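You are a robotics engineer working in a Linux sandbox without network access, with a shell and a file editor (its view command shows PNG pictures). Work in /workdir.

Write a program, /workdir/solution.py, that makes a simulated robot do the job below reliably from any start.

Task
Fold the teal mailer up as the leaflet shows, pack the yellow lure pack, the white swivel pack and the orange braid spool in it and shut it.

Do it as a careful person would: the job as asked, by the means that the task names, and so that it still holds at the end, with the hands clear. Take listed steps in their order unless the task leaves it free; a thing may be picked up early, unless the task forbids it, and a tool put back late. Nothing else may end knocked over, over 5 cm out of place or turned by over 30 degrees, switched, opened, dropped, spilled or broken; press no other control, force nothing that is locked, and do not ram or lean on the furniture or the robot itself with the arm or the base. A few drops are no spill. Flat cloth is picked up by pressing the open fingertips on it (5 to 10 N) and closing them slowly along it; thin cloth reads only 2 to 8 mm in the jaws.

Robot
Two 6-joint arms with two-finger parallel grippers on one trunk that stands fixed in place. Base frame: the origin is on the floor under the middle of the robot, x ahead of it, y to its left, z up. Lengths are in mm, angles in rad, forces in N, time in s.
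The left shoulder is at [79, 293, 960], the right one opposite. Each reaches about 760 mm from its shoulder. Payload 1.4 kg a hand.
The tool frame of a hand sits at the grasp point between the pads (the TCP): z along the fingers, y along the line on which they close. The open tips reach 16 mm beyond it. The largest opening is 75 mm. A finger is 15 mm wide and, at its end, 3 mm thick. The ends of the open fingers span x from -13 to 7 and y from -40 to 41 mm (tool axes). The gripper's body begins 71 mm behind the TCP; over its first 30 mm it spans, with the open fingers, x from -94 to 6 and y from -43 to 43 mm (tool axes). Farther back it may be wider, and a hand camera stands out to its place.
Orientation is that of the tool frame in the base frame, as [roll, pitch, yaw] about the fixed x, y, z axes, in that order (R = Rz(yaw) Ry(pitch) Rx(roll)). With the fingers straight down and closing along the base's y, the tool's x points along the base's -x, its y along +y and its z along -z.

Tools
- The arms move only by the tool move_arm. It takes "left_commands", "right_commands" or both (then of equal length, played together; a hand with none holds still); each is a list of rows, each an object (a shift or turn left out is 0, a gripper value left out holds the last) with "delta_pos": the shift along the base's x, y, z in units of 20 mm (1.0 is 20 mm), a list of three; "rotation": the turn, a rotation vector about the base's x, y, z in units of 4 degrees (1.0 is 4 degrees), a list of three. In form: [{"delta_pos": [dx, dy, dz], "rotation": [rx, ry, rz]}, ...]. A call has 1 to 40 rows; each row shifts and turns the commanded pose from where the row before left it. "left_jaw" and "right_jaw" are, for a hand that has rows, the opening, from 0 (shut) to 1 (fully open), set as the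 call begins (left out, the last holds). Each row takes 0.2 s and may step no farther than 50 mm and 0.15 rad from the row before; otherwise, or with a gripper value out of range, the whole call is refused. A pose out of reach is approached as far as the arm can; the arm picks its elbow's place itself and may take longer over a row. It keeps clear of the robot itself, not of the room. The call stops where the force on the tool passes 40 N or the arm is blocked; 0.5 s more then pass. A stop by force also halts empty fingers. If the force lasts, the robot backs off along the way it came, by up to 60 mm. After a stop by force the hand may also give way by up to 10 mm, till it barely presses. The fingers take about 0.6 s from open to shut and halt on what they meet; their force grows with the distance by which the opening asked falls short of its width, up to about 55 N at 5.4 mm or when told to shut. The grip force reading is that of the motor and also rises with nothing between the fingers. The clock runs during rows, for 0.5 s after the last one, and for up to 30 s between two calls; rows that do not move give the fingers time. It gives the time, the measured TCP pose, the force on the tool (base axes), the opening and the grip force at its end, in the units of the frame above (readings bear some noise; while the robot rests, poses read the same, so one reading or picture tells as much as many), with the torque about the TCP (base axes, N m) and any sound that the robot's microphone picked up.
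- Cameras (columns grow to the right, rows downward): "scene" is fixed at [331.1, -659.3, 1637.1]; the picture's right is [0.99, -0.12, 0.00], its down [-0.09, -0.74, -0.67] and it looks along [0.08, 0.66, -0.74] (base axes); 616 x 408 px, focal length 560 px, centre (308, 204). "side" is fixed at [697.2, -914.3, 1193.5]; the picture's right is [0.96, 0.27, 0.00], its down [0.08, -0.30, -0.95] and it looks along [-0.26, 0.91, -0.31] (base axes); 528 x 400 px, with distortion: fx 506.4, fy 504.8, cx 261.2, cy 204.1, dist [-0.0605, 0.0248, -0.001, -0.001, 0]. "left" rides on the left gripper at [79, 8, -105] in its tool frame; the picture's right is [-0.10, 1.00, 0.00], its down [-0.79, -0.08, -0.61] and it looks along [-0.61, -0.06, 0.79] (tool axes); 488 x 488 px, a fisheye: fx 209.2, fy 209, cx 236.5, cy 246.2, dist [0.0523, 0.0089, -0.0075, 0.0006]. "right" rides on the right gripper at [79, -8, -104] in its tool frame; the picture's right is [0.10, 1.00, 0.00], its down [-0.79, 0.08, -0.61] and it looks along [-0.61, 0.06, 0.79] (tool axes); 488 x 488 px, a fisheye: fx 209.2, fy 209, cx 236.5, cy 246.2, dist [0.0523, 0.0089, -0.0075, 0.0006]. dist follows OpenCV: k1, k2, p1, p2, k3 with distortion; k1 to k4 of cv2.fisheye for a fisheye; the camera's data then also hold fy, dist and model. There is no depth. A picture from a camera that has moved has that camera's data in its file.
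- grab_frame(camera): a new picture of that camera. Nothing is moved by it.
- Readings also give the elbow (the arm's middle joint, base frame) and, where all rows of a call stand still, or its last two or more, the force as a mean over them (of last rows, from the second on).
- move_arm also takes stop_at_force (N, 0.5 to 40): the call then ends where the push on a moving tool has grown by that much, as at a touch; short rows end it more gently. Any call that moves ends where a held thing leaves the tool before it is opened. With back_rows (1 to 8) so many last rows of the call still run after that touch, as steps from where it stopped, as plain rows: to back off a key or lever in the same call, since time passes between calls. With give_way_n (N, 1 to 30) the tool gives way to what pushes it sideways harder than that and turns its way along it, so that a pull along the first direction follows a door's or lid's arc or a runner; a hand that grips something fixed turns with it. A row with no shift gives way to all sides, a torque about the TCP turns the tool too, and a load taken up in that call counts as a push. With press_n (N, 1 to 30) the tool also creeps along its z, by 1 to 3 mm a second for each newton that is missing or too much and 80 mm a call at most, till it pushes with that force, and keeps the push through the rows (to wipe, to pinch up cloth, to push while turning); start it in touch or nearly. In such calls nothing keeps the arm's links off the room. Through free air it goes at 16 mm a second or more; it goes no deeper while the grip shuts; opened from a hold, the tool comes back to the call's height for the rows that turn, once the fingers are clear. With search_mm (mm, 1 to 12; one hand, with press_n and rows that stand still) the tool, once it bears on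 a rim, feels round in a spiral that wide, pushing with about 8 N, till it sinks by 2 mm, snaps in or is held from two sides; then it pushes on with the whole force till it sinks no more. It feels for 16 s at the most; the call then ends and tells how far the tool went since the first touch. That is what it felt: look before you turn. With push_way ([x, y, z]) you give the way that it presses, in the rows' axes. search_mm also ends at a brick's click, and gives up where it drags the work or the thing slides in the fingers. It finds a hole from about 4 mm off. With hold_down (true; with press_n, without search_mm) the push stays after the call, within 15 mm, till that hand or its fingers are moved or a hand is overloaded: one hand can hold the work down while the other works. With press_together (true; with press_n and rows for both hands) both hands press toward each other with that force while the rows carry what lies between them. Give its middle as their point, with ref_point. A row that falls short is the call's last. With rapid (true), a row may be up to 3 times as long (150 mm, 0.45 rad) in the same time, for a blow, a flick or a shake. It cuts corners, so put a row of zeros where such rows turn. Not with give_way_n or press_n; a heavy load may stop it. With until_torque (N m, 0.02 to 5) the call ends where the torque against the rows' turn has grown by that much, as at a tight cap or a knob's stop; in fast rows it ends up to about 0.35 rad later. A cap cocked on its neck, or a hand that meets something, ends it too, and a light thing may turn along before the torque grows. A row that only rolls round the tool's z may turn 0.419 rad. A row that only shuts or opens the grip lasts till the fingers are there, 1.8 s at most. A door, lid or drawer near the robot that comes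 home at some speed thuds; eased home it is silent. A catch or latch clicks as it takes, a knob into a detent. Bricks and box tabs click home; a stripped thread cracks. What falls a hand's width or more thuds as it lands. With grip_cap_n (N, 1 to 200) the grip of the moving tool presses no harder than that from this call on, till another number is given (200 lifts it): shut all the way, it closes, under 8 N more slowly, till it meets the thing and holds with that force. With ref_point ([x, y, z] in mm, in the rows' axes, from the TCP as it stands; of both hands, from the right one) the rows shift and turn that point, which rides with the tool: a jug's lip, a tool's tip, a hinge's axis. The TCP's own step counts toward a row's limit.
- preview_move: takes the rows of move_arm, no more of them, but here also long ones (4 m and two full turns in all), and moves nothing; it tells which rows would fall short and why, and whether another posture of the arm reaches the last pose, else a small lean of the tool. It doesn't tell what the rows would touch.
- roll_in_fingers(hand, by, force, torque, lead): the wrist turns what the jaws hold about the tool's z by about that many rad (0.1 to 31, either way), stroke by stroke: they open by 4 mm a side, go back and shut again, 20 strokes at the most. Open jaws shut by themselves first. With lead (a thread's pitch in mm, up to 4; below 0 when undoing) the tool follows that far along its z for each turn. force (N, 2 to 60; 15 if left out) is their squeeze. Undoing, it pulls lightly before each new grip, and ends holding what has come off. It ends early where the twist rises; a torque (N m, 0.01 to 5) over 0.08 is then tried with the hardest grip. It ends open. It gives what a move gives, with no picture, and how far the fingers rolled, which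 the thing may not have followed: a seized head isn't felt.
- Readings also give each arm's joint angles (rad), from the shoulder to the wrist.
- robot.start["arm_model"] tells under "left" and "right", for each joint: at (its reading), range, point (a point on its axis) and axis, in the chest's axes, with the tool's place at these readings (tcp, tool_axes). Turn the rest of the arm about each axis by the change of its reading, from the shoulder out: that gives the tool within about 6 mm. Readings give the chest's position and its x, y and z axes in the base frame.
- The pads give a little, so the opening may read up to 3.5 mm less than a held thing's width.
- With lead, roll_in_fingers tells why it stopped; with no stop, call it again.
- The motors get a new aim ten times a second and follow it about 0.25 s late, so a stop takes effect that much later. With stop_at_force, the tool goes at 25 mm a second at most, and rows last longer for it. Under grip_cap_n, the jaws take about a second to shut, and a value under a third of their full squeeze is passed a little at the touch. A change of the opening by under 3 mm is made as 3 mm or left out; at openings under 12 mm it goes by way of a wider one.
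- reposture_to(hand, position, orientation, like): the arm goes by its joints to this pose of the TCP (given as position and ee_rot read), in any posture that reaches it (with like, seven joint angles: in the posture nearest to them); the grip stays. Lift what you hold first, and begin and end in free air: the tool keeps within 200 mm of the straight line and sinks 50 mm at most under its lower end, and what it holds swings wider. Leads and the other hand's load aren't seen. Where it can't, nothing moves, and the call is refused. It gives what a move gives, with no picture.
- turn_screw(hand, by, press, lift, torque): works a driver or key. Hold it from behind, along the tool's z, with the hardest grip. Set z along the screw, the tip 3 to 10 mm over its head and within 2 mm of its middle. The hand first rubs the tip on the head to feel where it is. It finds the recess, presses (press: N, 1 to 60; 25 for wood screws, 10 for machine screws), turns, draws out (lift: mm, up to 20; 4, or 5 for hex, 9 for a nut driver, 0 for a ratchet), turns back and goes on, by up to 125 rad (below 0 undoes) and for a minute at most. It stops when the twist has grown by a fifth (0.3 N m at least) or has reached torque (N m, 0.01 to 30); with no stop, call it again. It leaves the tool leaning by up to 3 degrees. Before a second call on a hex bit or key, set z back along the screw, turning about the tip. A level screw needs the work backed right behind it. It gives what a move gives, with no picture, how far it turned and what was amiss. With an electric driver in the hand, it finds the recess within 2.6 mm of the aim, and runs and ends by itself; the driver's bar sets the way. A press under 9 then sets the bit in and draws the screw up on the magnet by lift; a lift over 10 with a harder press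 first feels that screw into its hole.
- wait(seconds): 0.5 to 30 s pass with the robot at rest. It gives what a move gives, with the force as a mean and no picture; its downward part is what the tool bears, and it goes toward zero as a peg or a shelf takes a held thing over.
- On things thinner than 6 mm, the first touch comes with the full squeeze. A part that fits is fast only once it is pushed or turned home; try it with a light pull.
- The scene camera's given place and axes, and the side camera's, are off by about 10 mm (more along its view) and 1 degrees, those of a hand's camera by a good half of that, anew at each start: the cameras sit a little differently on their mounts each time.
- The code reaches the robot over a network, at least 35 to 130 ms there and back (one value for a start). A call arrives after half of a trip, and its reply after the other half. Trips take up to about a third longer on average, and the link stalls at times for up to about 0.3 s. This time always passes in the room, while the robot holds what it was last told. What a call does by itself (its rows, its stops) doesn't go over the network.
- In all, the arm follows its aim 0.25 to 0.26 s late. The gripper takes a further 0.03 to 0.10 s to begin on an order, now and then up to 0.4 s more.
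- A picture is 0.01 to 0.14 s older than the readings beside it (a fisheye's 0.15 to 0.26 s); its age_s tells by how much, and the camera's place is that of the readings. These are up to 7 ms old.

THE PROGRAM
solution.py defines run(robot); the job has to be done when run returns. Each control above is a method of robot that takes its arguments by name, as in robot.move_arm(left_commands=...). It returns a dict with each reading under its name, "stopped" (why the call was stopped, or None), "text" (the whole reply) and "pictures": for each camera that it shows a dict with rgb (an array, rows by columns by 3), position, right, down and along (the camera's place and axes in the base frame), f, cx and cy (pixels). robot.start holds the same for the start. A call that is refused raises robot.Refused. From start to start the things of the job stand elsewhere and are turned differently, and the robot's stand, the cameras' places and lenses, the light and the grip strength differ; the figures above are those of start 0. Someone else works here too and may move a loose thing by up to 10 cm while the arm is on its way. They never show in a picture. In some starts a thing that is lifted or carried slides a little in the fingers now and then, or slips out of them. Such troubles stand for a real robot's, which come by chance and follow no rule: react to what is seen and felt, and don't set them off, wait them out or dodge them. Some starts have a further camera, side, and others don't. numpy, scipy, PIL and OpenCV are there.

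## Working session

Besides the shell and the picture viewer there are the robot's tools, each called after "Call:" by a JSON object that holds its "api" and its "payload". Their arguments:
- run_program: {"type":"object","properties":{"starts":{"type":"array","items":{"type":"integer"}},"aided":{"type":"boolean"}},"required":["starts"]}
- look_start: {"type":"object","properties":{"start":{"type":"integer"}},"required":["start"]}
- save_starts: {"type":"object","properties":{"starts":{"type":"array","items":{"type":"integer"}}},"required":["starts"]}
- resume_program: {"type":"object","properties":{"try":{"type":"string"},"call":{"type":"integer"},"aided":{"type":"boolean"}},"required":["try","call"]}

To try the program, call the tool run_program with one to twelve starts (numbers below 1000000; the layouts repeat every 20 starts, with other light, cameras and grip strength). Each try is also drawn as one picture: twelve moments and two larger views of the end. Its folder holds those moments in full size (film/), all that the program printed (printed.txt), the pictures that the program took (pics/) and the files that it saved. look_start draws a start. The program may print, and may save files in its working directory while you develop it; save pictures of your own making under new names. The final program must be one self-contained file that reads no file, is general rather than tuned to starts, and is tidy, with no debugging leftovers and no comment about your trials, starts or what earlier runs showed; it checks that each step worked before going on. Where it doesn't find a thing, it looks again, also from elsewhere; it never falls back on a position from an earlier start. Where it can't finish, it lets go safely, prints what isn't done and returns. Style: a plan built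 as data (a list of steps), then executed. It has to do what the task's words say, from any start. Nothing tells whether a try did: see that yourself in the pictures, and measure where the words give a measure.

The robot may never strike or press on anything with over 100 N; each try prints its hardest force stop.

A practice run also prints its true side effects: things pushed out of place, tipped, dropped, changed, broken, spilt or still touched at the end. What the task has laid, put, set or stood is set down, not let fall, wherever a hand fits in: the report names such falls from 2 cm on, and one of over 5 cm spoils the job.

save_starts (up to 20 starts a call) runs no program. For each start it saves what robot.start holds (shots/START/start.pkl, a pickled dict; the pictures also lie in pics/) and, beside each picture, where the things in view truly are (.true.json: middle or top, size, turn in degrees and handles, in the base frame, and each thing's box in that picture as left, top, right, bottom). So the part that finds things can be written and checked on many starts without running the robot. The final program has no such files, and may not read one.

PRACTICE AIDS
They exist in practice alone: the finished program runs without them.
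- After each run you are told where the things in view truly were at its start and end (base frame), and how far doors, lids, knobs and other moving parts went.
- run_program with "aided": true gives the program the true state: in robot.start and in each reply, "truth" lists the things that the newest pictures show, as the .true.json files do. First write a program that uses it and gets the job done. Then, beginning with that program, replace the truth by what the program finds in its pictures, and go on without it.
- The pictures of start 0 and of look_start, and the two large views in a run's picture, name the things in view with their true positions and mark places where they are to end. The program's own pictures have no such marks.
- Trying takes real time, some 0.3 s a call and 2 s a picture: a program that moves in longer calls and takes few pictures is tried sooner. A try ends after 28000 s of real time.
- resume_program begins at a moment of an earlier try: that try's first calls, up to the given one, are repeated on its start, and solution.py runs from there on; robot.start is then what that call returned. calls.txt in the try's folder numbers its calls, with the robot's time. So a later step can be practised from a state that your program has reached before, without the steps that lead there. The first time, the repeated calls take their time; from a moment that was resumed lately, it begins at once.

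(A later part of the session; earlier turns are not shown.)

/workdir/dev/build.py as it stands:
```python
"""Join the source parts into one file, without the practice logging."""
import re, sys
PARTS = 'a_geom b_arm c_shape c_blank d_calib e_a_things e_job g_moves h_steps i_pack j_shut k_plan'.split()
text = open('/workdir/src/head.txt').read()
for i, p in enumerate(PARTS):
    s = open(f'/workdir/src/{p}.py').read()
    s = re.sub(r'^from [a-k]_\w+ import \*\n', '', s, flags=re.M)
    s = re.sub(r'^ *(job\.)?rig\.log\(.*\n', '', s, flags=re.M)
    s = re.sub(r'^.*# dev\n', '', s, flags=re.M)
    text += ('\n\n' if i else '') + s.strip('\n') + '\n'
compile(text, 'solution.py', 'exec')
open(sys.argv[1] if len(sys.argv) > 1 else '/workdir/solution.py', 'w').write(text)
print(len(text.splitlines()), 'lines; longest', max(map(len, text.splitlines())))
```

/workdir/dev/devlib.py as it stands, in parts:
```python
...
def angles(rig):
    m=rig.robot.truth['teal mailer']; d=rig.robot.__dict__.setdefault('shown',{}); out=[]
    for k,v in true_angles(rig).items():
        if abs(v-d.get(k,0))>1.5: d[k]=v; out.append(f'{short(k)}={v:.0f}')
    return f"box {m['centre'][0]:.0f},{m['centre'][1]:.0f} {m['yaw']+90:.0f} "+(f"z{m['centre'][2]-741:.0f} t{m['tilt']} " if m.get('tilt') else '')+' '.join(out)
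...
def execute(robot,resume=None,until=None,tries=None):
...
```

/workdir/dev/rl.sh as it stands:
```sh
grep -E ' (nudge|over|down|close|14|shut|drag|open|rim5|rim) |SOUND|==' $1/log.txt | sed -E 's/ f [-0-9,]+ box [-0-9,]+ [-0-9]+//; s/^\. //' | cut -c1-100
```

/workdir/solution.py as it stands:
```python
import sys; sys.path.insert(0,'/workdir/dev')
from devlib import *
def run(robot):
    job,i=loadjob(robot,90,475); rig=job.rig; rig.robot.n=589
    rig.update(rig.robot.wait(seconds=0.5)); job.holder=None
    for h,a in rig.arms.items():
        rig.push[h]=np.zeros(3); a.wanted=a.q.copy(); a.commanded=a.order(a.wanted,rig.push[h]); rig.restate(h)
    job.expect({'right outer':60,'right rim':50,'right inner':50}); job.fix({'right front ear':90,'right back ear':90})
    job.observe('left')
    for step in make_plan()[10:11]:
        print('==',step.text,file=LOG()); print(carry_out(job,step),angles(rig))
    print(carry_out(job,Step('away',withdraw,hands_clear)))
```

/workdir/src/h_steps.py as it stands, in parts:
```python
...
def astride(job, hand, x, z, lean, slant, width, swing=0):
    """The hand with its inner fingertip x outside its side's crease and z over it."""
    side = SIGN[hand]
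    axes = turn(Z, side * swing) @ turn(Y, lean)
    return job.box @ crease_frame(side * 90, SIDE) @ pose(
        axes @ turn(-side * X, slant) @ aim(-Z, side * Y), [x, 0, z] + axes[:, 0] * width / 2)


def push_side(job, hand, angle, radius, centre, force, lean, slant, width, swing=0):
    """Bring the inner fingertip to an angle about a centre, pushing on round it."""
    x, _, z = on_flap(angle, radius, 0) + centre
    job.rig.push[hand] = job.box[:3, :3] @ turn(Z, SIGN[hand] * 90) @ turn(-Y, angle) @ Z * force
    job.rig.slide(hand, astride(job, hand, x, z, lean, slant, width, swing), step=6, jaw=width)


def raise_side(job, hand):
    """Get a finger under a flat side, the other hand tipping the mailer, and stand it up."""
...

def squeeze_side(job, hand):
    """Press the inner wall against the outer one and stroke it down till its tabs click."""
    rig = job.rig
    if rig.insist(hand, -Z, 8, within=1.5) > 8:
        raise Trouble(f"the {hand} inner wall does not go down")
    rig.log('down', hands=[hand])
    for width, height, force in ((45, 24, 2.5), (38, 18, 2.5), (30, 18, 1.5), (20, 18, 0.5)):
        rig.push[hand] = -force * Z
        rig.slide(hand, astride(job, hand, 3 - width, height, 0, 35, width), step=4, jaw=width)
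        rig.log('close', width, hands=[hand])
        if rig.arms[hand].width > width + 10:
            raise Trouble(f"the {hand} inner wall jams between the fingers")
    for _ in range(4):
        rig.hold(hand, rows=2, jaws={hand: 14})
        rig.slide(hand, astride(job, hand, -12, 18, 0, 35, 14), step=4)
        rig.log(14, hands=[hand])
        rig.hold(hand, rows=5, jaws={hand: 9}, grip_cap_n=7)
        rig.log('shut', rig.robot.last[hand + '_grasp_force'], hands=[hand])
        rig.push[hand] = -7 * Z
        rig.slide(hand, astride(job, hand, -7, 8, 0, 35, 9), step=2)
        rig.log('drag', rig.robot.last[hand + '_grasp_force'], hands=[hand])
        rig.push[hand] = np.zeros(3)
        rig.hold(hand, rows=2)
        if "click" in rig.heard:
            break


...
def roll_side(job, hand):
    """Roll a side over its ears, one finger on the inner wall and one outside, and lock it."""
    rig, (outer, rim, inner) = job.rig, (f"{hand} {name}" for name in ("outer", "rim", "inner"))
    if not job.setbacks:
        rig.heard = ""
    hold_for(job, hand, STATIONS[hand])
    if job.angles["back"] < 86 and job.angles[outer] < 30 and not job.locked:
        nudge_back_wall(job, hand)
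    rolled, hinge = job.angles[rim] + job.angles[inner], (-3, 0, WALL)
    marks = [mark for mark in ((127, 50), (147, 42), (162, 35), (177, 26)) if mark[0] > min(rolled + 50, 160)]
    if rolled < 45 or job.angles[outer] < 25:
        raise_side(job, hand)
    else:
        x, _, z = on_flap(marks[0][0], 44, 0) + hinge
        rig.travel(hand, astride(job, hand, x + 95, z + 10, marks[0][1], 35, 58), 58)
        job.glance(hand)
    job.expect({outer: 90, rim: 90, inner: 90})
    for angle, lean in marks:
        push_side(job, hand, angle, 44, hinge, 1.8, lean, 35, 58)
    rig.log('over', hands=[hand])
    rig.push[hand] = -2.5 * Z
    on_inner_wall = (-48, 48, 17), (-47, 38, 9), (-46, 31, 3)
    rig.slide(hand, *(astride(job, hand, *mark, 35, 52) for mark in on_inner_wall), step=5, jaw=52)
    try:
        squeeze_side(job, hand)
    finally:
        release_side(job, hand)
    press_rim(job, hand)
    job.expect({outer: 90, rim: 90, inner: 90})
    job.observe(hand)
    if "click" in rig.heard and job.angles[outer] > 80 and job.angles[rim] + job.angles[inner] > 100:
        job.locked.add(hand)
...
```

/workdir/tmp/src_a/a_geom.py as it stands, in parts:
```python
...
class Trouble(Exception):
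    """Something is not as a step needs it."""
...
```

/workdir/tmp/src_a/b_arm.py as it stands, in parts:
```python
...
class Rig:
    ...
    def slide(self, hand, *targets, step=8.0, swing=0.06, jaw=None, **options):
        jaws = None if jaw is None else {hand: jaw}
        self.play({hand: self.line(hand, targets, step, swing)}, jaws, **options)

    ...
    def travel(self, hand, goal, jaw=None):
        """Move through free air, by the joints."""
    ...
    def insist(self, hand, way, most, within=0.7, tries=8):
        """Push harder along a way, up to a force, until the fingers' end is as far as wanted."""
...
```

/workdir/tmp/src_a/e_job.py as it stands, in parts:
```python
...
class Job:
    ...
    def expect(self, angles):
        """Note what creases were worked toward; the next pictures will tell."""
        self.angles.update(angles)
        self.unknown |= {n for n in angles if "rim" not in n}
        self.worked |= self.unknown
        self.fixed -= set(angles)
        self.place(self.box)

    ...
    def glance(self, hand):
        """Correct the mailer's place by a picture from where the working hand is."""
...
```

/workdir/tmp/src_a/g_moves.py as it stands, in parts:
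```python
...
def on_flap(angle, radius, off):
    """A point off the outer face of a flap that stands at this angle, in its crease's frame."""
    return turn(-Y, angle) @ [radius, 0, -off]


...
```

```bash
cd /workdir; python - <<'E'
import sys; sys.path.insert(0,'/workdir/dev'); from sub import sub
sub('h_steps.py','''    rolled, hinge = job.angles[rim] + job.angles[inner], (-3, 0, WALL)
    marks = [mark for mark in ((127, 50), (147, 42), (162, 35), (177, 26)) if mark[0] > min(rolled + 50, 160)]
    if rolled < 45 or job.angles[outer] < 25:
        raise_side(job, hand)
    else:
        x, _, z = on_flap(marks[0][0], 44, 0) + hinge
        rig.travel(hand, astride(job, hand, x + 95, z + 10, marks[0][1], 35, 58), 58)
        job.glance(hand)
    job.expect({outer: 90, rim: 90, inner: 90})
    for angle, lean in marks:
        push_side(job, hand, angle, 44, hinge, 1.8, lean, 35, 58)
    rig.log('over', hands=[hand])
    rig.push[hand] = -2.5 * Z
    on_inner_wall = (-48, 48, 17), (-47, 38, 9), (-46, 31, 3)
    rig.slide(hand, *(astride(job, hand, *mark, 35, 52) for mark in on_inner_wall), step=5, jaw=52)
''','''    rolled, hinge = job.angles[rim] + job.angles[inner], (-3, 0, WALL)
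    if rolled < 45 or job.angles[outer] < 25:
        raise_side(job, hand)
        for angle, lean in ((127, 50), (147, 42), (162, 35), (177, 26)):
            push_side(job, hand, angle, 44, hinge, 1.8, lean, 35, 58)
        rig.push[hand] = np.zeros(3)
    else:
        shut_side_again(job, hand)
    job.expect({outer: 90, rim: 90, inner: 90})
    rig.log('over', hands=[hand])
    rig.push[hand] = rig.push[hand] - 2.5 * Z
    on_inner_wall = (-48, 48, 17), (-47, 38, 9), (-46, 31, 3)
    rig.slide(hand, *(astride(job, hand, *mark, 35, 52) for mark in on_inner_wall), step=5, jaw=52)
''')
sub('h_steps.py','''def squeeze_side(job, hand):''','''def shut_side_again(job, hand):
    """Push a side that has sprung open upright with the outer finger, then come down on its inner wall."""
    rig, inward = job.rig, -SIGN[hand] * job.box[:3, 1]
    rig.travel(hand, astride(job, hand, 55, 98, 45, 35, 58), 58)
    job.glance(hand)
    rig.slide(hand, astride(job, hand, -5, 86, 45, 35, 58), astride(job, hand, -38, 86, 45, 35, 58))
    rig.log('over0', hands=[hand])
    rig.insist(hand, inward, 8, within=1.5)
    rig.log('over1', rig.push[hand], hands=[hand])
    rig.slide(hand, astride(job, hand, -45, 72, 35, 35, 58), astride(job, hand, -47, 60, 26, 35, 58), step=5)


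def squeeze_side(job, hand):''')
sub('h_steps.py','''        rig.push[hand] = -force * Z
        rig.slide(hand, astride(job, hand, 3 - width''','''        rig.push[hand][2] = -force
        rig.slide(hand, astride(job, hand, 3 - width''')
E
sed -i 's/(nudge|over|/(nudge|over[01]?|/' dev/rl.sh; sed -i 's/^def run(robot):/import k_plan; k_plan.TRIES=2\ndef run(robot):/' solution.py
```

```text
(no output)
```

Call:
{"api": "resume_program", "payload": {"try": "089_start213", "call": 589, "aided": true}}

```text
start 213: the program ran to its end; ended at 1148 s after 117 calls; force stops 0; side effects: none; picture: runs/099_start213/film.png
truly, at the start (base frame, mm): teal mailer middle [367.0, 193.0, 741.0], turned -112.0 degrees; yellow lure pack middle [489.0, -179.0, 762.0], turned -85.0 degrees; teal mailer inside top [371.0, 192.0, 743.0], turned -112.0 degrees; white swivel pack middle [351.0, -202.0, 761.0], turned -85.0 degrees; orange braid spool middle [420.0, -166.0, 761.0], turned -85.0 degrees; order board middle [422.0, -186.0, 746.0], turned -85.0 degrees; teal mailer front wall middle [291.0, 225.0, 741.0], turned to 0.0 degrees (shut 90.0, open 0.0); teal mailer back wall middle [444.0, 162.0, 741.0], turned to -0.0 degrees (shut 90.0, open 0.0); teal mailer right outer wall middle [320.0, 80.0, 741.0], turned to -0.0 degrees (shut 90.0, open 0.0); teal mailer right front ear middle [248.0, 120.0, 741.0], turned to -0.0 degrees (shut 90.0, open 0.0); teal mailer left outer wall middle [414.0, 307.0, 741.0], turned to -0.0 degrees (shut 90.0, open 0.0); teal mailer left front ear middle [335.0, 330.0, 741.0], turned to -0.0 degrees (shut 90.0, open 0.0); teal mailer right back ear middle [399.0, 57.0, 741.0], turned to 0.0 degrees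 (shut 90.0, open 0.0); teal mailer right wall top middle [308.0, 50.0, 741.0], turned to 0.0 degrees (shut 90.0, open 0.0); teal mailer left back ear middle [486.0, 267.0, 741.0], turned to 0.0 degrees (shut 90.0, open 0.0); teal mailer left wall top middle [426.0, 337.0, 741.0], turned to 0.0 degrees (shut 90.0, open 0.0)
truly, at the end (base frame, mm): teal mailer middle [436.0, 228.0, 741.0], turned -90.0 degrees; yellow lure pack middle [489.0, -179.0, 762.0], turned -85.0 degrees; teal mailer inside top [440.0, 228.0, 743.0], turned -90.0 degrees; white swivel pack middle [351.0, -202.0, 761.0], turned -85.0 degrees; orange braid spool middle [420.0, -166.0, 761.0], turned -85.0 degrees; teal mailer left front ear middle [402.0, 321.0, 772.0], turned to 83.8 degrees (shut 90.0, open 0.0); teal mailer left lid wing middle [503.0, 332.0, 852.0], turned to 0.1 degrees (shut 90.0, open 0.0); teal mailer left inner wall middle [436.0, 415.0, 742.0], turned to -0.0 degrees (shut 90.0, open 0.0); teal mailer left wall top middle [436.0, 383.0, 742.0], turned to -0.0 degrees (shut 90.0, open 0.0); teal mailer left outer wall middle [436.0, 351.0, 742.0], turned to 0.6 degrees (shut 90.0, open 0.0); teal mailer left back ear middle [470.0, 324.0, 772.0], turned to 75.7 degrees (shut 90.0, open 0.0); teal mailer front wall middle [378.0, 228.0, 770.0], turned to 82.7 degrees (shut 90.0, open 0.0); teal mailer tuck flap middle [504.0, 228.0, 928.0], turned to 16.3 degrees (shut 90.0, open 0.0); order board middle [422.0, -186.0, 746.0], turned -85.0 degrees; teal mailer lid middle [503.0, 228.0, 851.0], turned to 0.2 degrees (shut 90.0, open 0.0); teal mailer back wall middle [493.0, 228.0, 770.0], turned to 83.3 degrees (shut 90.0, open 0.0)
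truly, parts that move: teal mailer front wall turns from 90 (shut) to 0 (open) degrees: 0 at the start, 0 to 89.2 on the way, 82.7 at the end; teal mailer back wall turns from 90 (shut) to 0 (open) degrees: -0 at the start, -0 to 90.8 on the way, 83.3 at the end; teal mailer right outer wall turns from 90 (shut) to 0 (open) degrees: -0 at the start, -0 to 90.4 on the way, 47.1 at the end; teal mailer right front ear turns from 90 (shut) to 0 (open) degrees: -0 at the start, -0 to 90 on the way, 79.8 at the end; teal mailer left outer wall turns from 90 (shut) to 0 (open) degrees: -0 at the start, -0 to 0.8 on the way, 0.6 at the end; teal mailer left front ear turns from 90 (shut) to 0 (open) degrees: -0 at the start, -0 to 83.9 on the way, 83.8 at the end; teal mailer right back ear turns from 90 (shut) to 0 (open) degrees: 0 at the start, 0 to 90 on the way, 81.4 at the end; teal mailer right wall top turns from 90 (shut) to 0 (open) degrees: 0 at the start, 0 to 67.4 on the way, 38.7 at the end
Trouble trying to roll the right side over its ears: the right inner wall does not go down.
Not yet done: roll the right side over its ears.
False box 436,228 0 
True
```

```bash
cd /workdir; sh dev/rl.sh runs/099*
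```

```text
== roll the right side over its ears
616 over0 r -10,-67,80 m 3,0,13 w58 rfe=90 rbe=90 ro=90
616 over1 [0. 0. 0.] r -10,-67,80 m 3,0,13 w58 
617 over r -9,-59,73 m 6,5,24 w58 
621 open r -21,-77,9 m -6,-12,-22 w60 b=91 rfe=87 rbe=88 ro=67 rr=36
656 over0 r -5,-70,66 m 5,-3,-1 w57 rfe=89 rbe=89 ro=85
660 over1 [-0.   2.9 -0. ] r -7,-67,66 m 3,0,0 w57 ro=89
661 over r -8,-59,58 m 3,5,9 w57 b=87 ro=90
662 down r -8,-61,25 m 2,4,-5 w50 ro=86 rr=47 ri=84
663 close 45 r -11,-63,19 m 0,3,-6 w45 ro=88 rr=44 ri=93
664 close 38 r -13,-65,13 m 0,3,-5 w38 rr=50 ri=98
665 close 30 r -13,-69,12 m 0,3,-6 w28 ro=90 rr=54 ri=105
666 close 20 r -13,-73,12 m 0,4,-6 w20 rr=59 ri=109
668 14 r -13,-76,12 m 0,3,-6 w14 rr=65
669 shut 26.1 r -13,-78,11 m 0,1,-6 w9 b=85 ri=114
670 drag 23.3 r -16,-80,4 m -4,1,-5 w9 
673 14 r -14,-78,12 m -3,2,-5 w14 z1 t1 rr=63 ri=111
674 shut 0.3 r -13,-80,14 m -2,0,-4 w13 ri=113
675 drag 0.5 r -20,-81,4 m -7,0,-5 w9 rr=67
678 14 r -15,-79,19 m -5,2,1 w14 z2 t2 rr=62
679 shut 28.6 r -15,-81,19 m -4,-1,2 w9 z2 t1 rr=64 ri=116
680 drag 53.0 r -20,-81,5 m -8,0,-4 w8 rr=67 ri=113
683 14 r -18,-79,16 m -7,1,-1 w14 z2 t2 rr=62
684 shut 5.0 r -17,-81,17 m -6,0,0 w9 z2 t1 rr=64 ri=116
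685 drag 5.8 r -17,-80,9 m -4,1,0 w9 rr=67 ri=113
687 open r -16,-80,10 m -3,1,0 w60 ro=87 rr=55 ri=96
```

```bash
cd /workdir; python - <<'E'
import sys; sys.path.insert(0,'/workdir/dev'); from sub import sub
sub('h_steps.py','''    rig.slide(hand, astride(job, hand, -5, 86, 45, 35, 58), astride(job, hand, -38, 86, 45, 35, 58))
''','''    rig.push[hand] = inward - Z
    rig.slide(hand, astride(job, hand, -5, 80, 45, 35, 58), astride(job, hand, -38, 80, 45, 35, 58))
''')
sub('h_steps.py','''astride(job, hand, -45, 72, 35, 35, 58), astride(job, hand, -47, 60, 26, 35, 58), step=5)''','''astride(job, hand, -45, 70, 35, 35, 58), astride(job, hand, -47, 60, 26, 35, 58), step=5)''')
sub('h_steps.py','''    rig.push[hand] = rig.push[hand] - 2.5 * Z
''','''    rig.push[hand][2] = -2.5
''')
E
cat > solution.py <<'E'
import sys; sys.path.insert(0,'/workdir/dev')
from devlib import *
import inspect, h_steps, k_plan
exec(inspect.getsource(h_steps.squeeze_side).replace('    for _ in range(4):','    if not job.setbacks: raise Trouble("test")\n    for _ in range(4):'),h_steps.__dict__)
def run(robot): execute(robot,resume=(90,475),tries=3,until='roll the left')
E
```

```text
(no output)
```

Call:
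{"api": "resume_program", "payload": {"try": "090_start213", "call": 475, "aided": true}}

```text
start 213: the program ran to its end; ended at 1155 s after 250 calls; force stops 0; side effects: order front is still touched; picture: runs/100_start213/film.png
truly, at the start (base frame, mm): teal mailer middle [367.0, 193.0, 741.0], turned -112.0 degrees; yellow lure pack middle [489.0, -179.0, 762.0], turned -85.0 degrees; teal mailer inside top [371.0, 192.0, 743.0], turned -112.0 degrees; white swivel pack middle [351.0, -202.0, 761.0], turned -85.0 degrees; orange braid spool middle [420.0, -166.0, 761.0], turned -85.0 degrees; order board middle [422.0, -186.0, 746.0], turned -85.0 degrees; teal mailer front wall middle [291.0, 225.0, 741.0], turned to 0.0 degrees (shut 90.0, open 0.0); teal mailer back wall middle [444.0, 162.0, 741.0], turned to -0.0 degrees (shut 90.0, open 0.0); teal mailer right outer wall middle [320.0, 80.0, 741.0], turned to -0.0 degrees (shut 90.0, open 0.0); teal mailer right front ear middle [248.0, 120.0, 741.0], turned to -0.0 degrees (shut 90.0, open 0.0); teal mailer left outer wall middle [414.0, 307.0, 741.0], turned to -0.0 degrees (shut 90.0, open 0.0); teal mailer left front ear middle [335.0, 330.0, 741.0], turned to -0.0 degrees (shut 90.0, open 0.0); teal mailer right back ear middle [399.0, 57.0, 741.0], turned to 0.0 degrees (shut 90.0, open 0.0); teal mailer right wall top middle [308.0, 50.0, 741.0], turned to 0.0 degrees (shut 90.0, open 0.0); teal mailer left back ear middle [486.0, 267.0, 741.0], turned to 0.0 degrees (shut 90.0, open 0.0); teal mailer left wall top middle [426.0, 337.0, 741.0], turned to 0.0 degrees (shut 90.0, open 0.0)
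truly, at the end (base frame, mm): teal mailer middle [420.0, 123.0, 742.0], turned -90.0 degrees; yellow lure pack middle [489.0, -179.0, 762.0], turned -85.0 degrees; teal mailer inside top [424.0, 123.0, 743.0], turned -90.0 degrees; white swivel pack middle [351.0, -202.0, 761.0], turned -85.0 degrees; orange braid spool middle [420.0, -166.0, 761.0], turned -85.0 degrees; teal mailer right front ear middle [389.0, 33.0, 769.0], turned to 89.5 degrees (shut 90.0, open 0.0); teal mailer right inner wall middle [420.0, 36.0, 772.0], turned to 94.7 degrees (shut 90.0, open 0.0); teal mailer right wall top middle [420.0, 33.0, 800.0], turned to 84.6 degrees (shut 90.0, open 0.0); teal mailer front wall middle [365.0, 123.0, 770.0], turned to 89.8 degrees (shut 90.0, open 0.0); teal mailer right outer wall middle [420.0, 29.0, 771.0], turned to 89.5 degrees (shut 90.0, open 0.0); teal mailer back wall middle [474.0, 123.0, 771.0], turned to 89.2 degrees (shut 90.0, open 0.0); teal mailer left lid wing middle [475.0, 226.0, 853.0], turned to 0.1 degrees (shut 90.0, open 0.0); teal mailer tuck flap middle [470.0, 123.0, 929.0], turned to 13.2 degrees (shut 90.0, open 0.0); teal mailer right lid wing middle [475.0, 20.0, 853.0], turned to 0.1 degrees (shut 90.0, open 0.0); teal mailer lid middle [475.0, 123.0, 852.0], turned to 0.1 degrees (shut 90.0, open 0.0); teal mailer left wall top middle [419.0, 213.0, 800.0], turned to 80.4 degrees (shut 90.0, open 0.0)
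truly, parts that move: teal mailer front wall turns from 90 (shut) to 0 (open) degrees: 0 at the start, 0 to 91 on the way, 89.8 at the end; teal mailer back wall turns from 90 (shut) to 0 (open) degrees: -0 at the start, -0 to 92.6 on the way, 89.2 at the end; teal mailer right outer wall turns from 90 (shut) to 0 (open) degrees: -0 at the start, -0.5 to 90.4 on the way, 89.5 at the end; teal mailer right front ear turns from 90 (shut) to 0 (open) degrees: -0 at the start, -0 to 90 on the way, 89.5 at the end; teal mailer left outer wall turns from 90 (shut) to 0 (open) degrees: -0 at the start, -0 to 90.4 on the way, 89.6 at the end; teal mailer left front ear turns from 90 (shut) to 0 (open) degrees: -0 at the start, -0 to 90 on the way, 89.5 at the end; teal mailer right back ear turns from 90 (shut) to 0 (open) degrees: 0 at the start, 0 to 90.2 on the way, 89.5 at the end; teal mailer right wall top turns from 90 (shut) to 0 (open) degrees: 0 at the start, 0 to 92.6 on the way, 84.6 at the end
Trouble trying to roll the right side over its ears: test.
10:593  b88 rfe90 rbe89 ro90 rr85 ri94 | Trouble trying to roll the left side over its ears: test.
11:725  lfe90 lbe90 lo90 lr80 li99 | 293 s
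```

```bash
cd /workdir; sh dev/rl.sh runs/100* | grep -v -E ' (14|shut|close 45|close 38|close 30) '
```

```text
== roll the right side over its ears
481 nudge r 48,-77,24 m -1,-4,-12 w0 b=93
505 over r -8,-64,51 m 2,0,2 w58 rr=74 ri=17
506 down r -8,-60,28 m 2,4,-3 w52 rr=85 ri=43
510 close 20 r -12,-76,16 m 1,0,-3 w18 rr=76 ri=93
511 open r -12,-75,18 m 2,0,0 w60 ro=87 rr=73 ri=73
539 over0 r -10,-73,51 m -1,-7,-10 w57 rfe=88 rbe=87 ro=77 rr=50
543 over1 [-0.1  5.1 -1. ] r -14,-65,54 m -5,1,-7 w57 z2 t2 b=81 rbe=90 ro=90
544 over r -13,-59,46 m -4,4,-3 w57 rfe=90 rr=52
545 down r -14,-58,32 m -4,6,0 w50 rr=63 ri=64
555 close 20 r -13,-70,24 m 0,8,5 w20 rr=77 ri=88
561 drag 7.7 r -11,-77,17 m 4,6,7 w13 
568 drag 53.7 r -11,-80,18 m 1,4,8 w9 f=89 rr=72 ri=108
573 drag 5.2 r -13,-80,8 m -1,2,-2 w9 b=83 rr=79 ri=101
SOUND 574 click, click
575 open r -12,-91,7 m 0,-8,-3 w60 b=88 ri=99
587 rim5 r -14,-80,63 m -2,-1,-1 w0 
588 rim r -15,-80,62 m -3,0,-2 w0 rr=85 ri=95
== roll the left side over its ears
640 over l -16,80,42 m -4,-1,-6 w58 lr=88 li=11
641 down l -16,78,27 m -5,-3,-4 w52 lr=99 li=27
645 close 20 l -18,93,13 m -6,0,-5 w21 lr=83 li=82
646 open l -16,92,14 m -4,-1,-4 w60 lo=87 li=61
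676 over0 l -19,87,54 m -5,1,-5 w58 z1 t1 lfe=89 lbe=89 lo=85 lr=43
679 over1 [-0.  -2.9 -1. ] l -19,87,54 m -5,1,-5 w58 z1 t1 
680 over l -19,78,48 m -4,-5,0 w58 lo=90 lr=47 li=51
681 down l -18,77,28 m -5,-7,-2 w52 lr=63 li=66
685 close 20 l -18,91,16 m -3,-5,-2 w19 lr=77 li=91
689 drag 6.5 l -16,97,9 m -2,-4,1 w15 
696 drag 9.6 l -15,100,9 m -5,0,0 w9 
701 drag 56.4 l -11,100,16 m 0,0,7 w9 
706 drag 0.6 l -20,99,3 m -9,0,-5 w13 li=100
708 open l -15,98,6 m -5,-1,-2 w60 
719 rim5 l -12,99,63 m 0,0,0 w0 
SOUND 720 click, click
720 rim l -15,100,59 m -2,2,-4 w0 lr=80
```

```bash
cd /workdir; python dev/build.py; python dev/lint.py; cp solution.py tmp/built_b.py; diff tmp/built_a.py solution.py | grep '^>' | cut -c3-
```

```text
2251 lines; longest 120
unused ['__init__', 'run']
undefined []
attrs never read []
[(1010, 'def without_print(image):'), (1037, 'patches = np.uint8(from_above(without_print(colour) * view.free) > 0.6)'), (1044, 'image = without_print(colour * ramp(brightness / bright, 0.4, 0.9))'), (1055, 'fit = shape.fit(view, image if top_only else without_print(colour), place, {}, s'), (1064, 'image = without_print(colour_of(name, view)[0])'), (2238, 'print(f"Not yet done: {step.text}.")'), (2240, 'print(f"Trouble trying to {step.text}: {trouble}.")'), (2250, 'print("The hands are not clear.")'), (2251, 'print("Not done: " + "; ".join(step.text for step in plan) + "." if plan else "T')]
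long []
def back_ears_bent(job):
    """How far the back wall's fold has bent its ears backward: a measure of how deep it went."""
    return -np.mean([job.angles[f"{side} back ear"] for side in HANDS])


def back_wall_stays(job):
    return job.angles["back"] >= 80 and (back_ears_bent(job) > 36 or job.setbacks > 2)


    deepest = 163 if back_ears_bent(job) > 8 else 158
    force = sweep(rig, "left", crease, arc((144, 48, 57), (deepest, 48, 58), step=4), Y, 0, force, 20)
def shut_side_again(job, hand):
    """Push a side that has sprung open upright with the outer finger, then come down on its inner wall."""
    rig, inward = job.rig, -SIGN[hand] * job.box[:3, 1]
    rig.travel(hand, astride(job, hand, 55, 98, 45, 35, 58), 58)
    job.glance(hand)
    rig.push[hand] = inward - Z
    rig.slide(hand, astride(job, hand, -5, 80, 45, 35, 58), astride(job, hand, -38, 80, 45, 35, 58))
    rig.insist(hand, inward, 8, within=1.5)
    rig.slide(hand, astride(job, hand, -45, 70, 35, 35, 58), astride(job, hand, -47, 60, 26, 35, 58), step=5)


    if rig.insist(hand, -Z, 8, within=1.5) > 8:
        raise Trouble(f"the {hand} inner wall does not go down")
    for width, height, force in ((45, 24, 2.5), (38, 18, 2.5), (30, 18, 1.5), (20, 18, 0.5)):
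        rig.push[hand][2] = -force
        rig.slide(hand, astride(job, hand, 3 - width, height, 0, 35, width), step=4, jaw=width)
        if rig.arms[hand].width > width + 10:
            raise Trouble(f"the {hand} inner wall jams between the fingers")


def release_side(job, hand):
    """Open wide before rising, so that a side that springs open does not come along."""
    rig = job.rig
    rig.push[hand] = np.zeros(3)
    rig.hold(hand, rows=3, jaws={hand: 60}, grip_cap_n=200)
        for angle, lean in ((127, 50), (147, 42), (162, 35), (177, 26)):
            push_side(job, hand, angle, 44, hinge, 1.8, lean, 35, 58)
        rig.push[hand] = np.zeros(3)
        shut_side_again(job, hand)
    rig.push[hand][2] = -2.5
    on_inner_wall = (-48, 48, 17), (-47, 38, 9), (-46, 31, 3)
    rig.slide(hand, *(astride(job, hand, *mark, 35, 52) for mark in on_inner_wall), step=5, jaw=52)
    try:
        squeeze_side(job, hand)
    finally:
        release_side(job, hand)
        Step("raise the back wall", raise_back_wall, back_wall_stays),
```

Call:
{"api": "run_program", "payload": {"starts": [233,220,221,222,223,224,225,226,227,228], "aided": false}}

```text
start 233: the program ran to its end; ended at 1687 s after 1074 calls; force stops 0; side effects: none; picture: runs/101_start233/film.png
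truly, at the start (base frame, mm): teal mailer middle [367.0, 193.0, 741.0], turned -112.0 degrees; yellow lure pack middle [489.0, -179.0, 762.0], turned -85.0 degrees; teal mailer inside top [371.0, 192.0, 743.0], turned -112.0 degrees; white swivel pack middle [351.0, -202.0, 761.0], turned -85.0 degrees; orange braid spool middle [420.0, -166.0, 761.0], turned -85.0 degrees; order board middle [422.0, -186.0, 746.0], turned -85.0 degrees; teal mailer right inner wall middle [296.0, 21.0, 741.0], turned to 0.0 degrees (shut 90.0, open 0.0); teal mailer right front ear middle [248.0, 120.0, 741.0], turned to -0.0 degrees (shut 90.0, open 0.0); teal mailer right outer wall middle [320.0, 80.0, 741.0], turned to -0.0 degrees (shut 90.0, open 0.0); teal mailer front wall middle [291.0, 225.0, 741.0], turned to 0.0 degrees (shut 90.0, open 0.0); teal mailer right wall top middle [308.0, 50.0, 741.0], turned to 0.0 degrees (shut 90.0, open 0.0); teal mailer right back ear middle [399.0, 57.0, 741.0], turned to 0.0 degrees (shut 90.0, open 0.0); teal mailer back wall middle [444.0, 162.0, 741.0], turned to -0.0 degrees (shut 90.0, open 0.0); teal mailer right lid wing middle [480.0, 35.0, 741.0], turned to 0.0 degrees (shut 90.0, open 0.0); teal mailer left front ear middle [335.0, 330.0, 741.0], turned to -0.0 degrees (shut 90.0, open 0.0); teal mailer left outer wall middle [414.0, 307.0, 741.0], turned to -0.0 degrees (shut 90.0, open 0.0)
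truly, at the end (base frame, mm): teal mailer middle [434.0, 68.0, 741.0], turned -179.0 degrees; yellow lure pack middle [426.0, 34.0, 753.0], turned -179.0 degrees; teal mailer inside top [434.0, 64.0, 743.0], turned -179.0 degrees; white swivel pack middle [397.0, 85.0, 752.0], turned -177.0 degrees; orange braid spool middle [464.0, 85.0, 752.0], turned -174.0 degrees; order board middle [422.0, -186.0, 746.0], turned -85.0 degrees; teal mailer front wall middle [434.0, 122.0, 770.0], turned to 89.1 degrees (shut 90.0, open 0.0); teal mailer right front ear middle [344.0, 97.0, 769.0], turned to 89.5 degrees (shut 90.0, open 0.0); teal mailer tuck flap middle [434.0, 119.0, 769.0], turned to 88.3 degrees (shut 90.0, open 0.0); teal mailer right wall top middle [344.0, 66.0, 800.0], turned to 86.2 degrees (shut 90.0, open 0.0); teal mailer right lid wing middle [354.0, 66.0, 776.0], turned to 94.4 degrees (shut 90.0, open 0.0); teal mailer right outer wall middle [341.0, 66.0, 771.0], turned to 89.5 degrees (shut 90.0, open 0.0); teal mailer right inner wall middle [348.0, 66.0, 771.0], turned to 93.0 degrees (shut 90.0, open 0.0); teal mailer lid middle [434.0, 67.0, 797.0], turned to 91.2 degrees (shut 90.0, open 0.0); teal mailer right back ear middle [345.0, 37.0, 769.0], turned to 89.5 degrees (shut 90.0, open 0.0); teal mailer back wall middle [435.0, 14.0, 771.0], turned to 91.3 degrees (shut 90.0, open 0.0)
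truly, parts that move: teal mailer right inner wall turns from 90 (shut) to 0 (open) degrees: 0 at the start, 0 to 110 on the way, 93 at the end; teal mailer right front ear turns from 90 (shut) to 0 (open) degrees: -0 at the start, -10.1 to 134.9 on the way, 89.5 at the end; teal mailer right outer wall turns from 90 (shut) to 0 (open) degrees: -0 at the start, -0 to 90.4 on the way, 89.5 at the end; teal mailer front wall turns from 90 (shut) to 0 (open) degrees: 0 at the start, 0 to 139.7 on the way, 89.1 at the end; teal mailer right wall top turns from 90 (shut) to 0 (open) degrees: 0 at the start, 0 to 92.7 on the way, 86.2 at the end; teal mailer right back ear turns from 90 (shut) to 0 (open) degrees: 0 at the start, -69.5 to 127.6 on the way, 89.5 at the end; teal mailer back wall turns from 90 (shut) to 0 (open) degrees: -0 at the start, -0.1 to 158.2 on the way, 91.3 at the end; teal mailer right lid wing turns from 90 (shut) to 0 (open) degrees: 0 at the start, 0 to 158.2 on the way, 94.4 at the end
Not yet done: bend the tuck's edge up.
Not yet done: raise the back wall.
The mailer is packed and shut.

start 220: the program ran to its end; ended at 1600 s after 998 calls; force stops 0; side effects: none; picture: runs/101_start220/film.png
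truly, at the start (base frame, mm): teal mailer middle [350.0, 191.0, 741.0], turned -94.0 degrees; yellow lure pack middle [512.0, -195.0, 762.0], turned -100.0 degrees; teal mailer inside top [353.0, 191.0, 743.0], turned -94.0 degrees; white swivel pack middle [372.0, -181.0, 761.0], turned -100.0 degrees; orange braid spool middle [448.0, -164.0, 761.0], turned -100.0 degrees; order board middle [445.0, -183.0, 746.0], turned -100.0 degrees; teal mailer right outer wall middle [341.0, 69.0, 741.0], turned to -0.0 degrees (shut 90.0, open 0.0); teal mailer right front ear middle [260.0, 84.0, 741.0], turned to -0.0 degrees (shut 90.0, open 0.0); teal mailer right wall top middle [338.0, 37.0, 741.0], turned to 0.0 degrees (shut 90.0, open 0.0); teal mailer front wall middle [267.0, 197.0, 741.0], turned to 0.0 degrees (shut 90.0, open 0.0); teal mailer right inner wall middle [336.0, 5.0, 741.0], turned to 0.0 degrees (shut 90.0, open 0.0); teal mailer right back ear middle [423.0, 72.0, 741.0], turned to 0.0 degrees (shut 90.0, open 0.0); teal mailer back wall middle [432.0, 185.0, 741.0], turned to -0.0 degrees (shut 90.0, open 0.0); teal mailer right lid wing middle [507.0, 76.0, 741.0], turned to 0.0 degrees (shut 90.0, open 0.0); teal mailer left front ear middle [276.0, 311.0, 741.0], turned to -0.0 degrees (shut 90.0, open 0.0); teal mailer left outer wall middle [358.0, 313.0, 741.0], turned to -0.0 degrees (shut 90.0, open 0.0)
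truly, at the end (base frame, mm): teal mailer middle [433.0, 76.0, 741.0], turned -180.0 degrees; yellow lure pack middle [427.0, 43.0, 753.0], turned -180.0 degrees; teal mailer inside top [433.0, 72.0, 743.0], turned -180.0 degrees; white swivel pack middle [395.0, 93.0, 752.0], turned -180.0 degrees; orange braid spool middle [464.0, 89.0, 752.0], turned 171.0 degrees; order board middle [445.0, -183.0, 746.0], turned -100.0 degrees; teal mailer front wall middle [432.0, 131.0, 770.0], turned to 89.1 degrees (shut 90.0, open 0.0); teal mailer right front ear middle [342.0, 107.0, 769.0], turned to 89.5 degrees (shut 90.0, open 0.0); teal mailer tuck flap middle [432.0, 128.0, 769.0], turned to 88.3 degrees (shut 90.0, open 0.0); teal mailer right wall top middle [342.0, 76.0, 799.0], turned to 92.5 degrees (shut 90.0, open 0.0); teal mailer right lid wing middle [352.0, 75.0, 776.0], turned to 94.1 degrees (shut 90.0, open 0.0); teal mailer right outer wall middle [339.0, 76.0, 771.0], turned to 89.5 degrees (shut 90.0, open 0.0); teal mailer right inner wall middle [346.0, 76.0, 771.0], turned to 86.8 degrees (shut 90.0, open 0.0); teal mailer lid middle [433.0, 76.0, 797.0], turned to 91.2 degrees (shut 90.0, open 0.0); teal mailer back wall middle [433.0, 23.0, 771.0], turned to 91.3 degrees (shut 90.0, open 0.0); teal mailer right back ear middle [343.0, 46.0, 769.0], turned to 89.5 degrees (shut 90.0, open 0.0)
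truly, parts that move: teal mailer right outer wall turns from 90 (shut) to 0 (open) degrees: -0 at the start, -0.7 to 90.4 on the way, 89.5 at the end; teal mailer right front ear turns from 90 (shut) to 0 (open) degrees: -0 at the start, -9.9 to 136.5 on the way, 89.5 at the end; teal mailer right wall top turns from 90 (shut) to 0 (open) degrees: 0 at the start, -0.1 to 98.5 on the way, 92.5 at the end; teal mailer front wall turns from 90 (shut) to 0 (open) degrees: 0 at the start, 0 to 139.6 on the way, 89.1 at the end; teal mailer right inner wall turns from 90 (shut) to 0 (open) degrees: 0 at the start, 0 to 99.5 on the way, 86.8 at the end; teal mailer right back ear turns from 90 (shut) to 0 (open) degrees: 0 at the start, -68.7 to 132.6 on the way, 89.5 at the end; teal mailer back wall turns from 90 (shut) to 0 (open) degrees: -0 at the start, -0 to 158 on the way, 91.3 at the end; teal mailer right lid wing turns from 90 (shut) to 0 (open) degrees: 0 at the start, 0 to 159.6 on the way, 94.1 at the end
Not yet done: fold the left wing in.
The mailer is packed and shut.

start 221: the program ran to its end; ended at 1499 s after 958 calls; force stops 0; side effects: none; picture: runs/101_start221/film.png
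truly, at the start (base frame, mm): teal mailer middle [378.0, 196.0, 741.0], turned -65.0 degrees; yellow lure pack middle [463.0, -159.0, 762.0], turned -68.0 degrees; teal mailer inside top [382.0, 198.0, 743.0], turned -65.0 degrees; white swivel pack middle [337.0, -221.0, 761.0], turned -68.0 degrees; orange braid spool middle [392.0, -166.0, 761.0], turned -68.0 degrees; teal mailer front wall middle [303.0, 161.0, 741.0], turned to 0.0 degrees (shut 90.0, open 0.0); teal mailer right front ear middle [353.0, 58.0, 741.0], turned to -0.0 degrees (shut 90.0, open 0.0); teal mailer right outer wall middle [430.0, 85.0, 741.0], turned to -0.0 degrees (shut 90.0, open 0.0); teal mailer right wall top middle [444.0, 56.0, 741.0], turned to 0.0 degrees (shut 90.0, open 0.0); teal mailer left front ear middle [256.0, 264.0, 741.0], turned to -0.0 degrees (shut 90.0, open 0.0); order board middle [400.0, -185.0, 746.0], turned -68.0 degrees; teal mailer right inner wall middle [458.0, 27.0, 741.0], turned to 0.0 degrees (shut 90.0, open 0.0); teal mailer back wall middle [454.0, 231.0, 741.0], turned to -0.0 degrees (shut 90.0, open 0.0); teal mailer right back ear middle [500.0, 128.0, 741.0], turned to 0.0 degrees (shut 90.0, open 0.0); teal mailer left outer wall middle [326.0, 307.0, 741.0], turned to -0.0 degrees (shut 90.0, open 0.0); teal mailer left wall top middle [313.0, 336.0, 741.0], turned to 0.0 degrees (shut 90.0, open 0.0)
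truly, at the end (base frame, mm): teal mailer middle [421.0, 87.0, 741.0], turned -177.0 degrees; yellow lure pack middle [415.0, 52.0, 753.0], turned -177.0 degrees; teal mailer inside top [422.0, 83.0, 743.0], turned -177.0 degrees; white swivel pack middle [384.0, 102.0, 752.0], turned -177.0 degrees; orange braid spool middle [449.0, 105.0, 752.0], turned -157.0 degrees; order board middle [397.0, -185.0, 746.0], turned -66.0 degrees; teal mailer front wall middle [418.0, 141.0, 770.0], turned to 89.2 degrees (shut 90.0, open 0.0); teal mailer right front ear middle [330.0, 112.0, 769.0], turned to 89.5 degrees (shut 90.0, open 0.0); teal mailer tuck flap middle [418.0, 138.0, 769.0], turned to 88.3 degrees (shut 90.0, open 0.0); teal mailer right wall top middle [331.0, 82.0, 799.0], turned to 90.6 degrees (shut 90.0, open 0.0); teal mailer right lid wing middle [341.0, 82.0, 776.0], turned to 95.4 degrees (shut 90.0, open 0.0); teal mailer right outer wall middle [328.0, 82.0, 771.0], turned to 89.5 degrees (shut 90.0, open 0.0); teal mailer right inner wall middle [335.0, 82.0, 771.0], turned to 88.7 degrees (shut 90.0, open 0.0); teal mailer lid middle [421.0, 86.0, 797.0], turned to 91.2 degrees (shut 90.0, open 0.0); teal mailer back wall middle [424.0, 33.0, 771.0], turned to 91.3 degrees (shut 90.0, open 0.0); teal mailer right back ear middle [333.0, 52.0, 769.0], turned to 89.5 degrees (shut 90.0, open 0.0)
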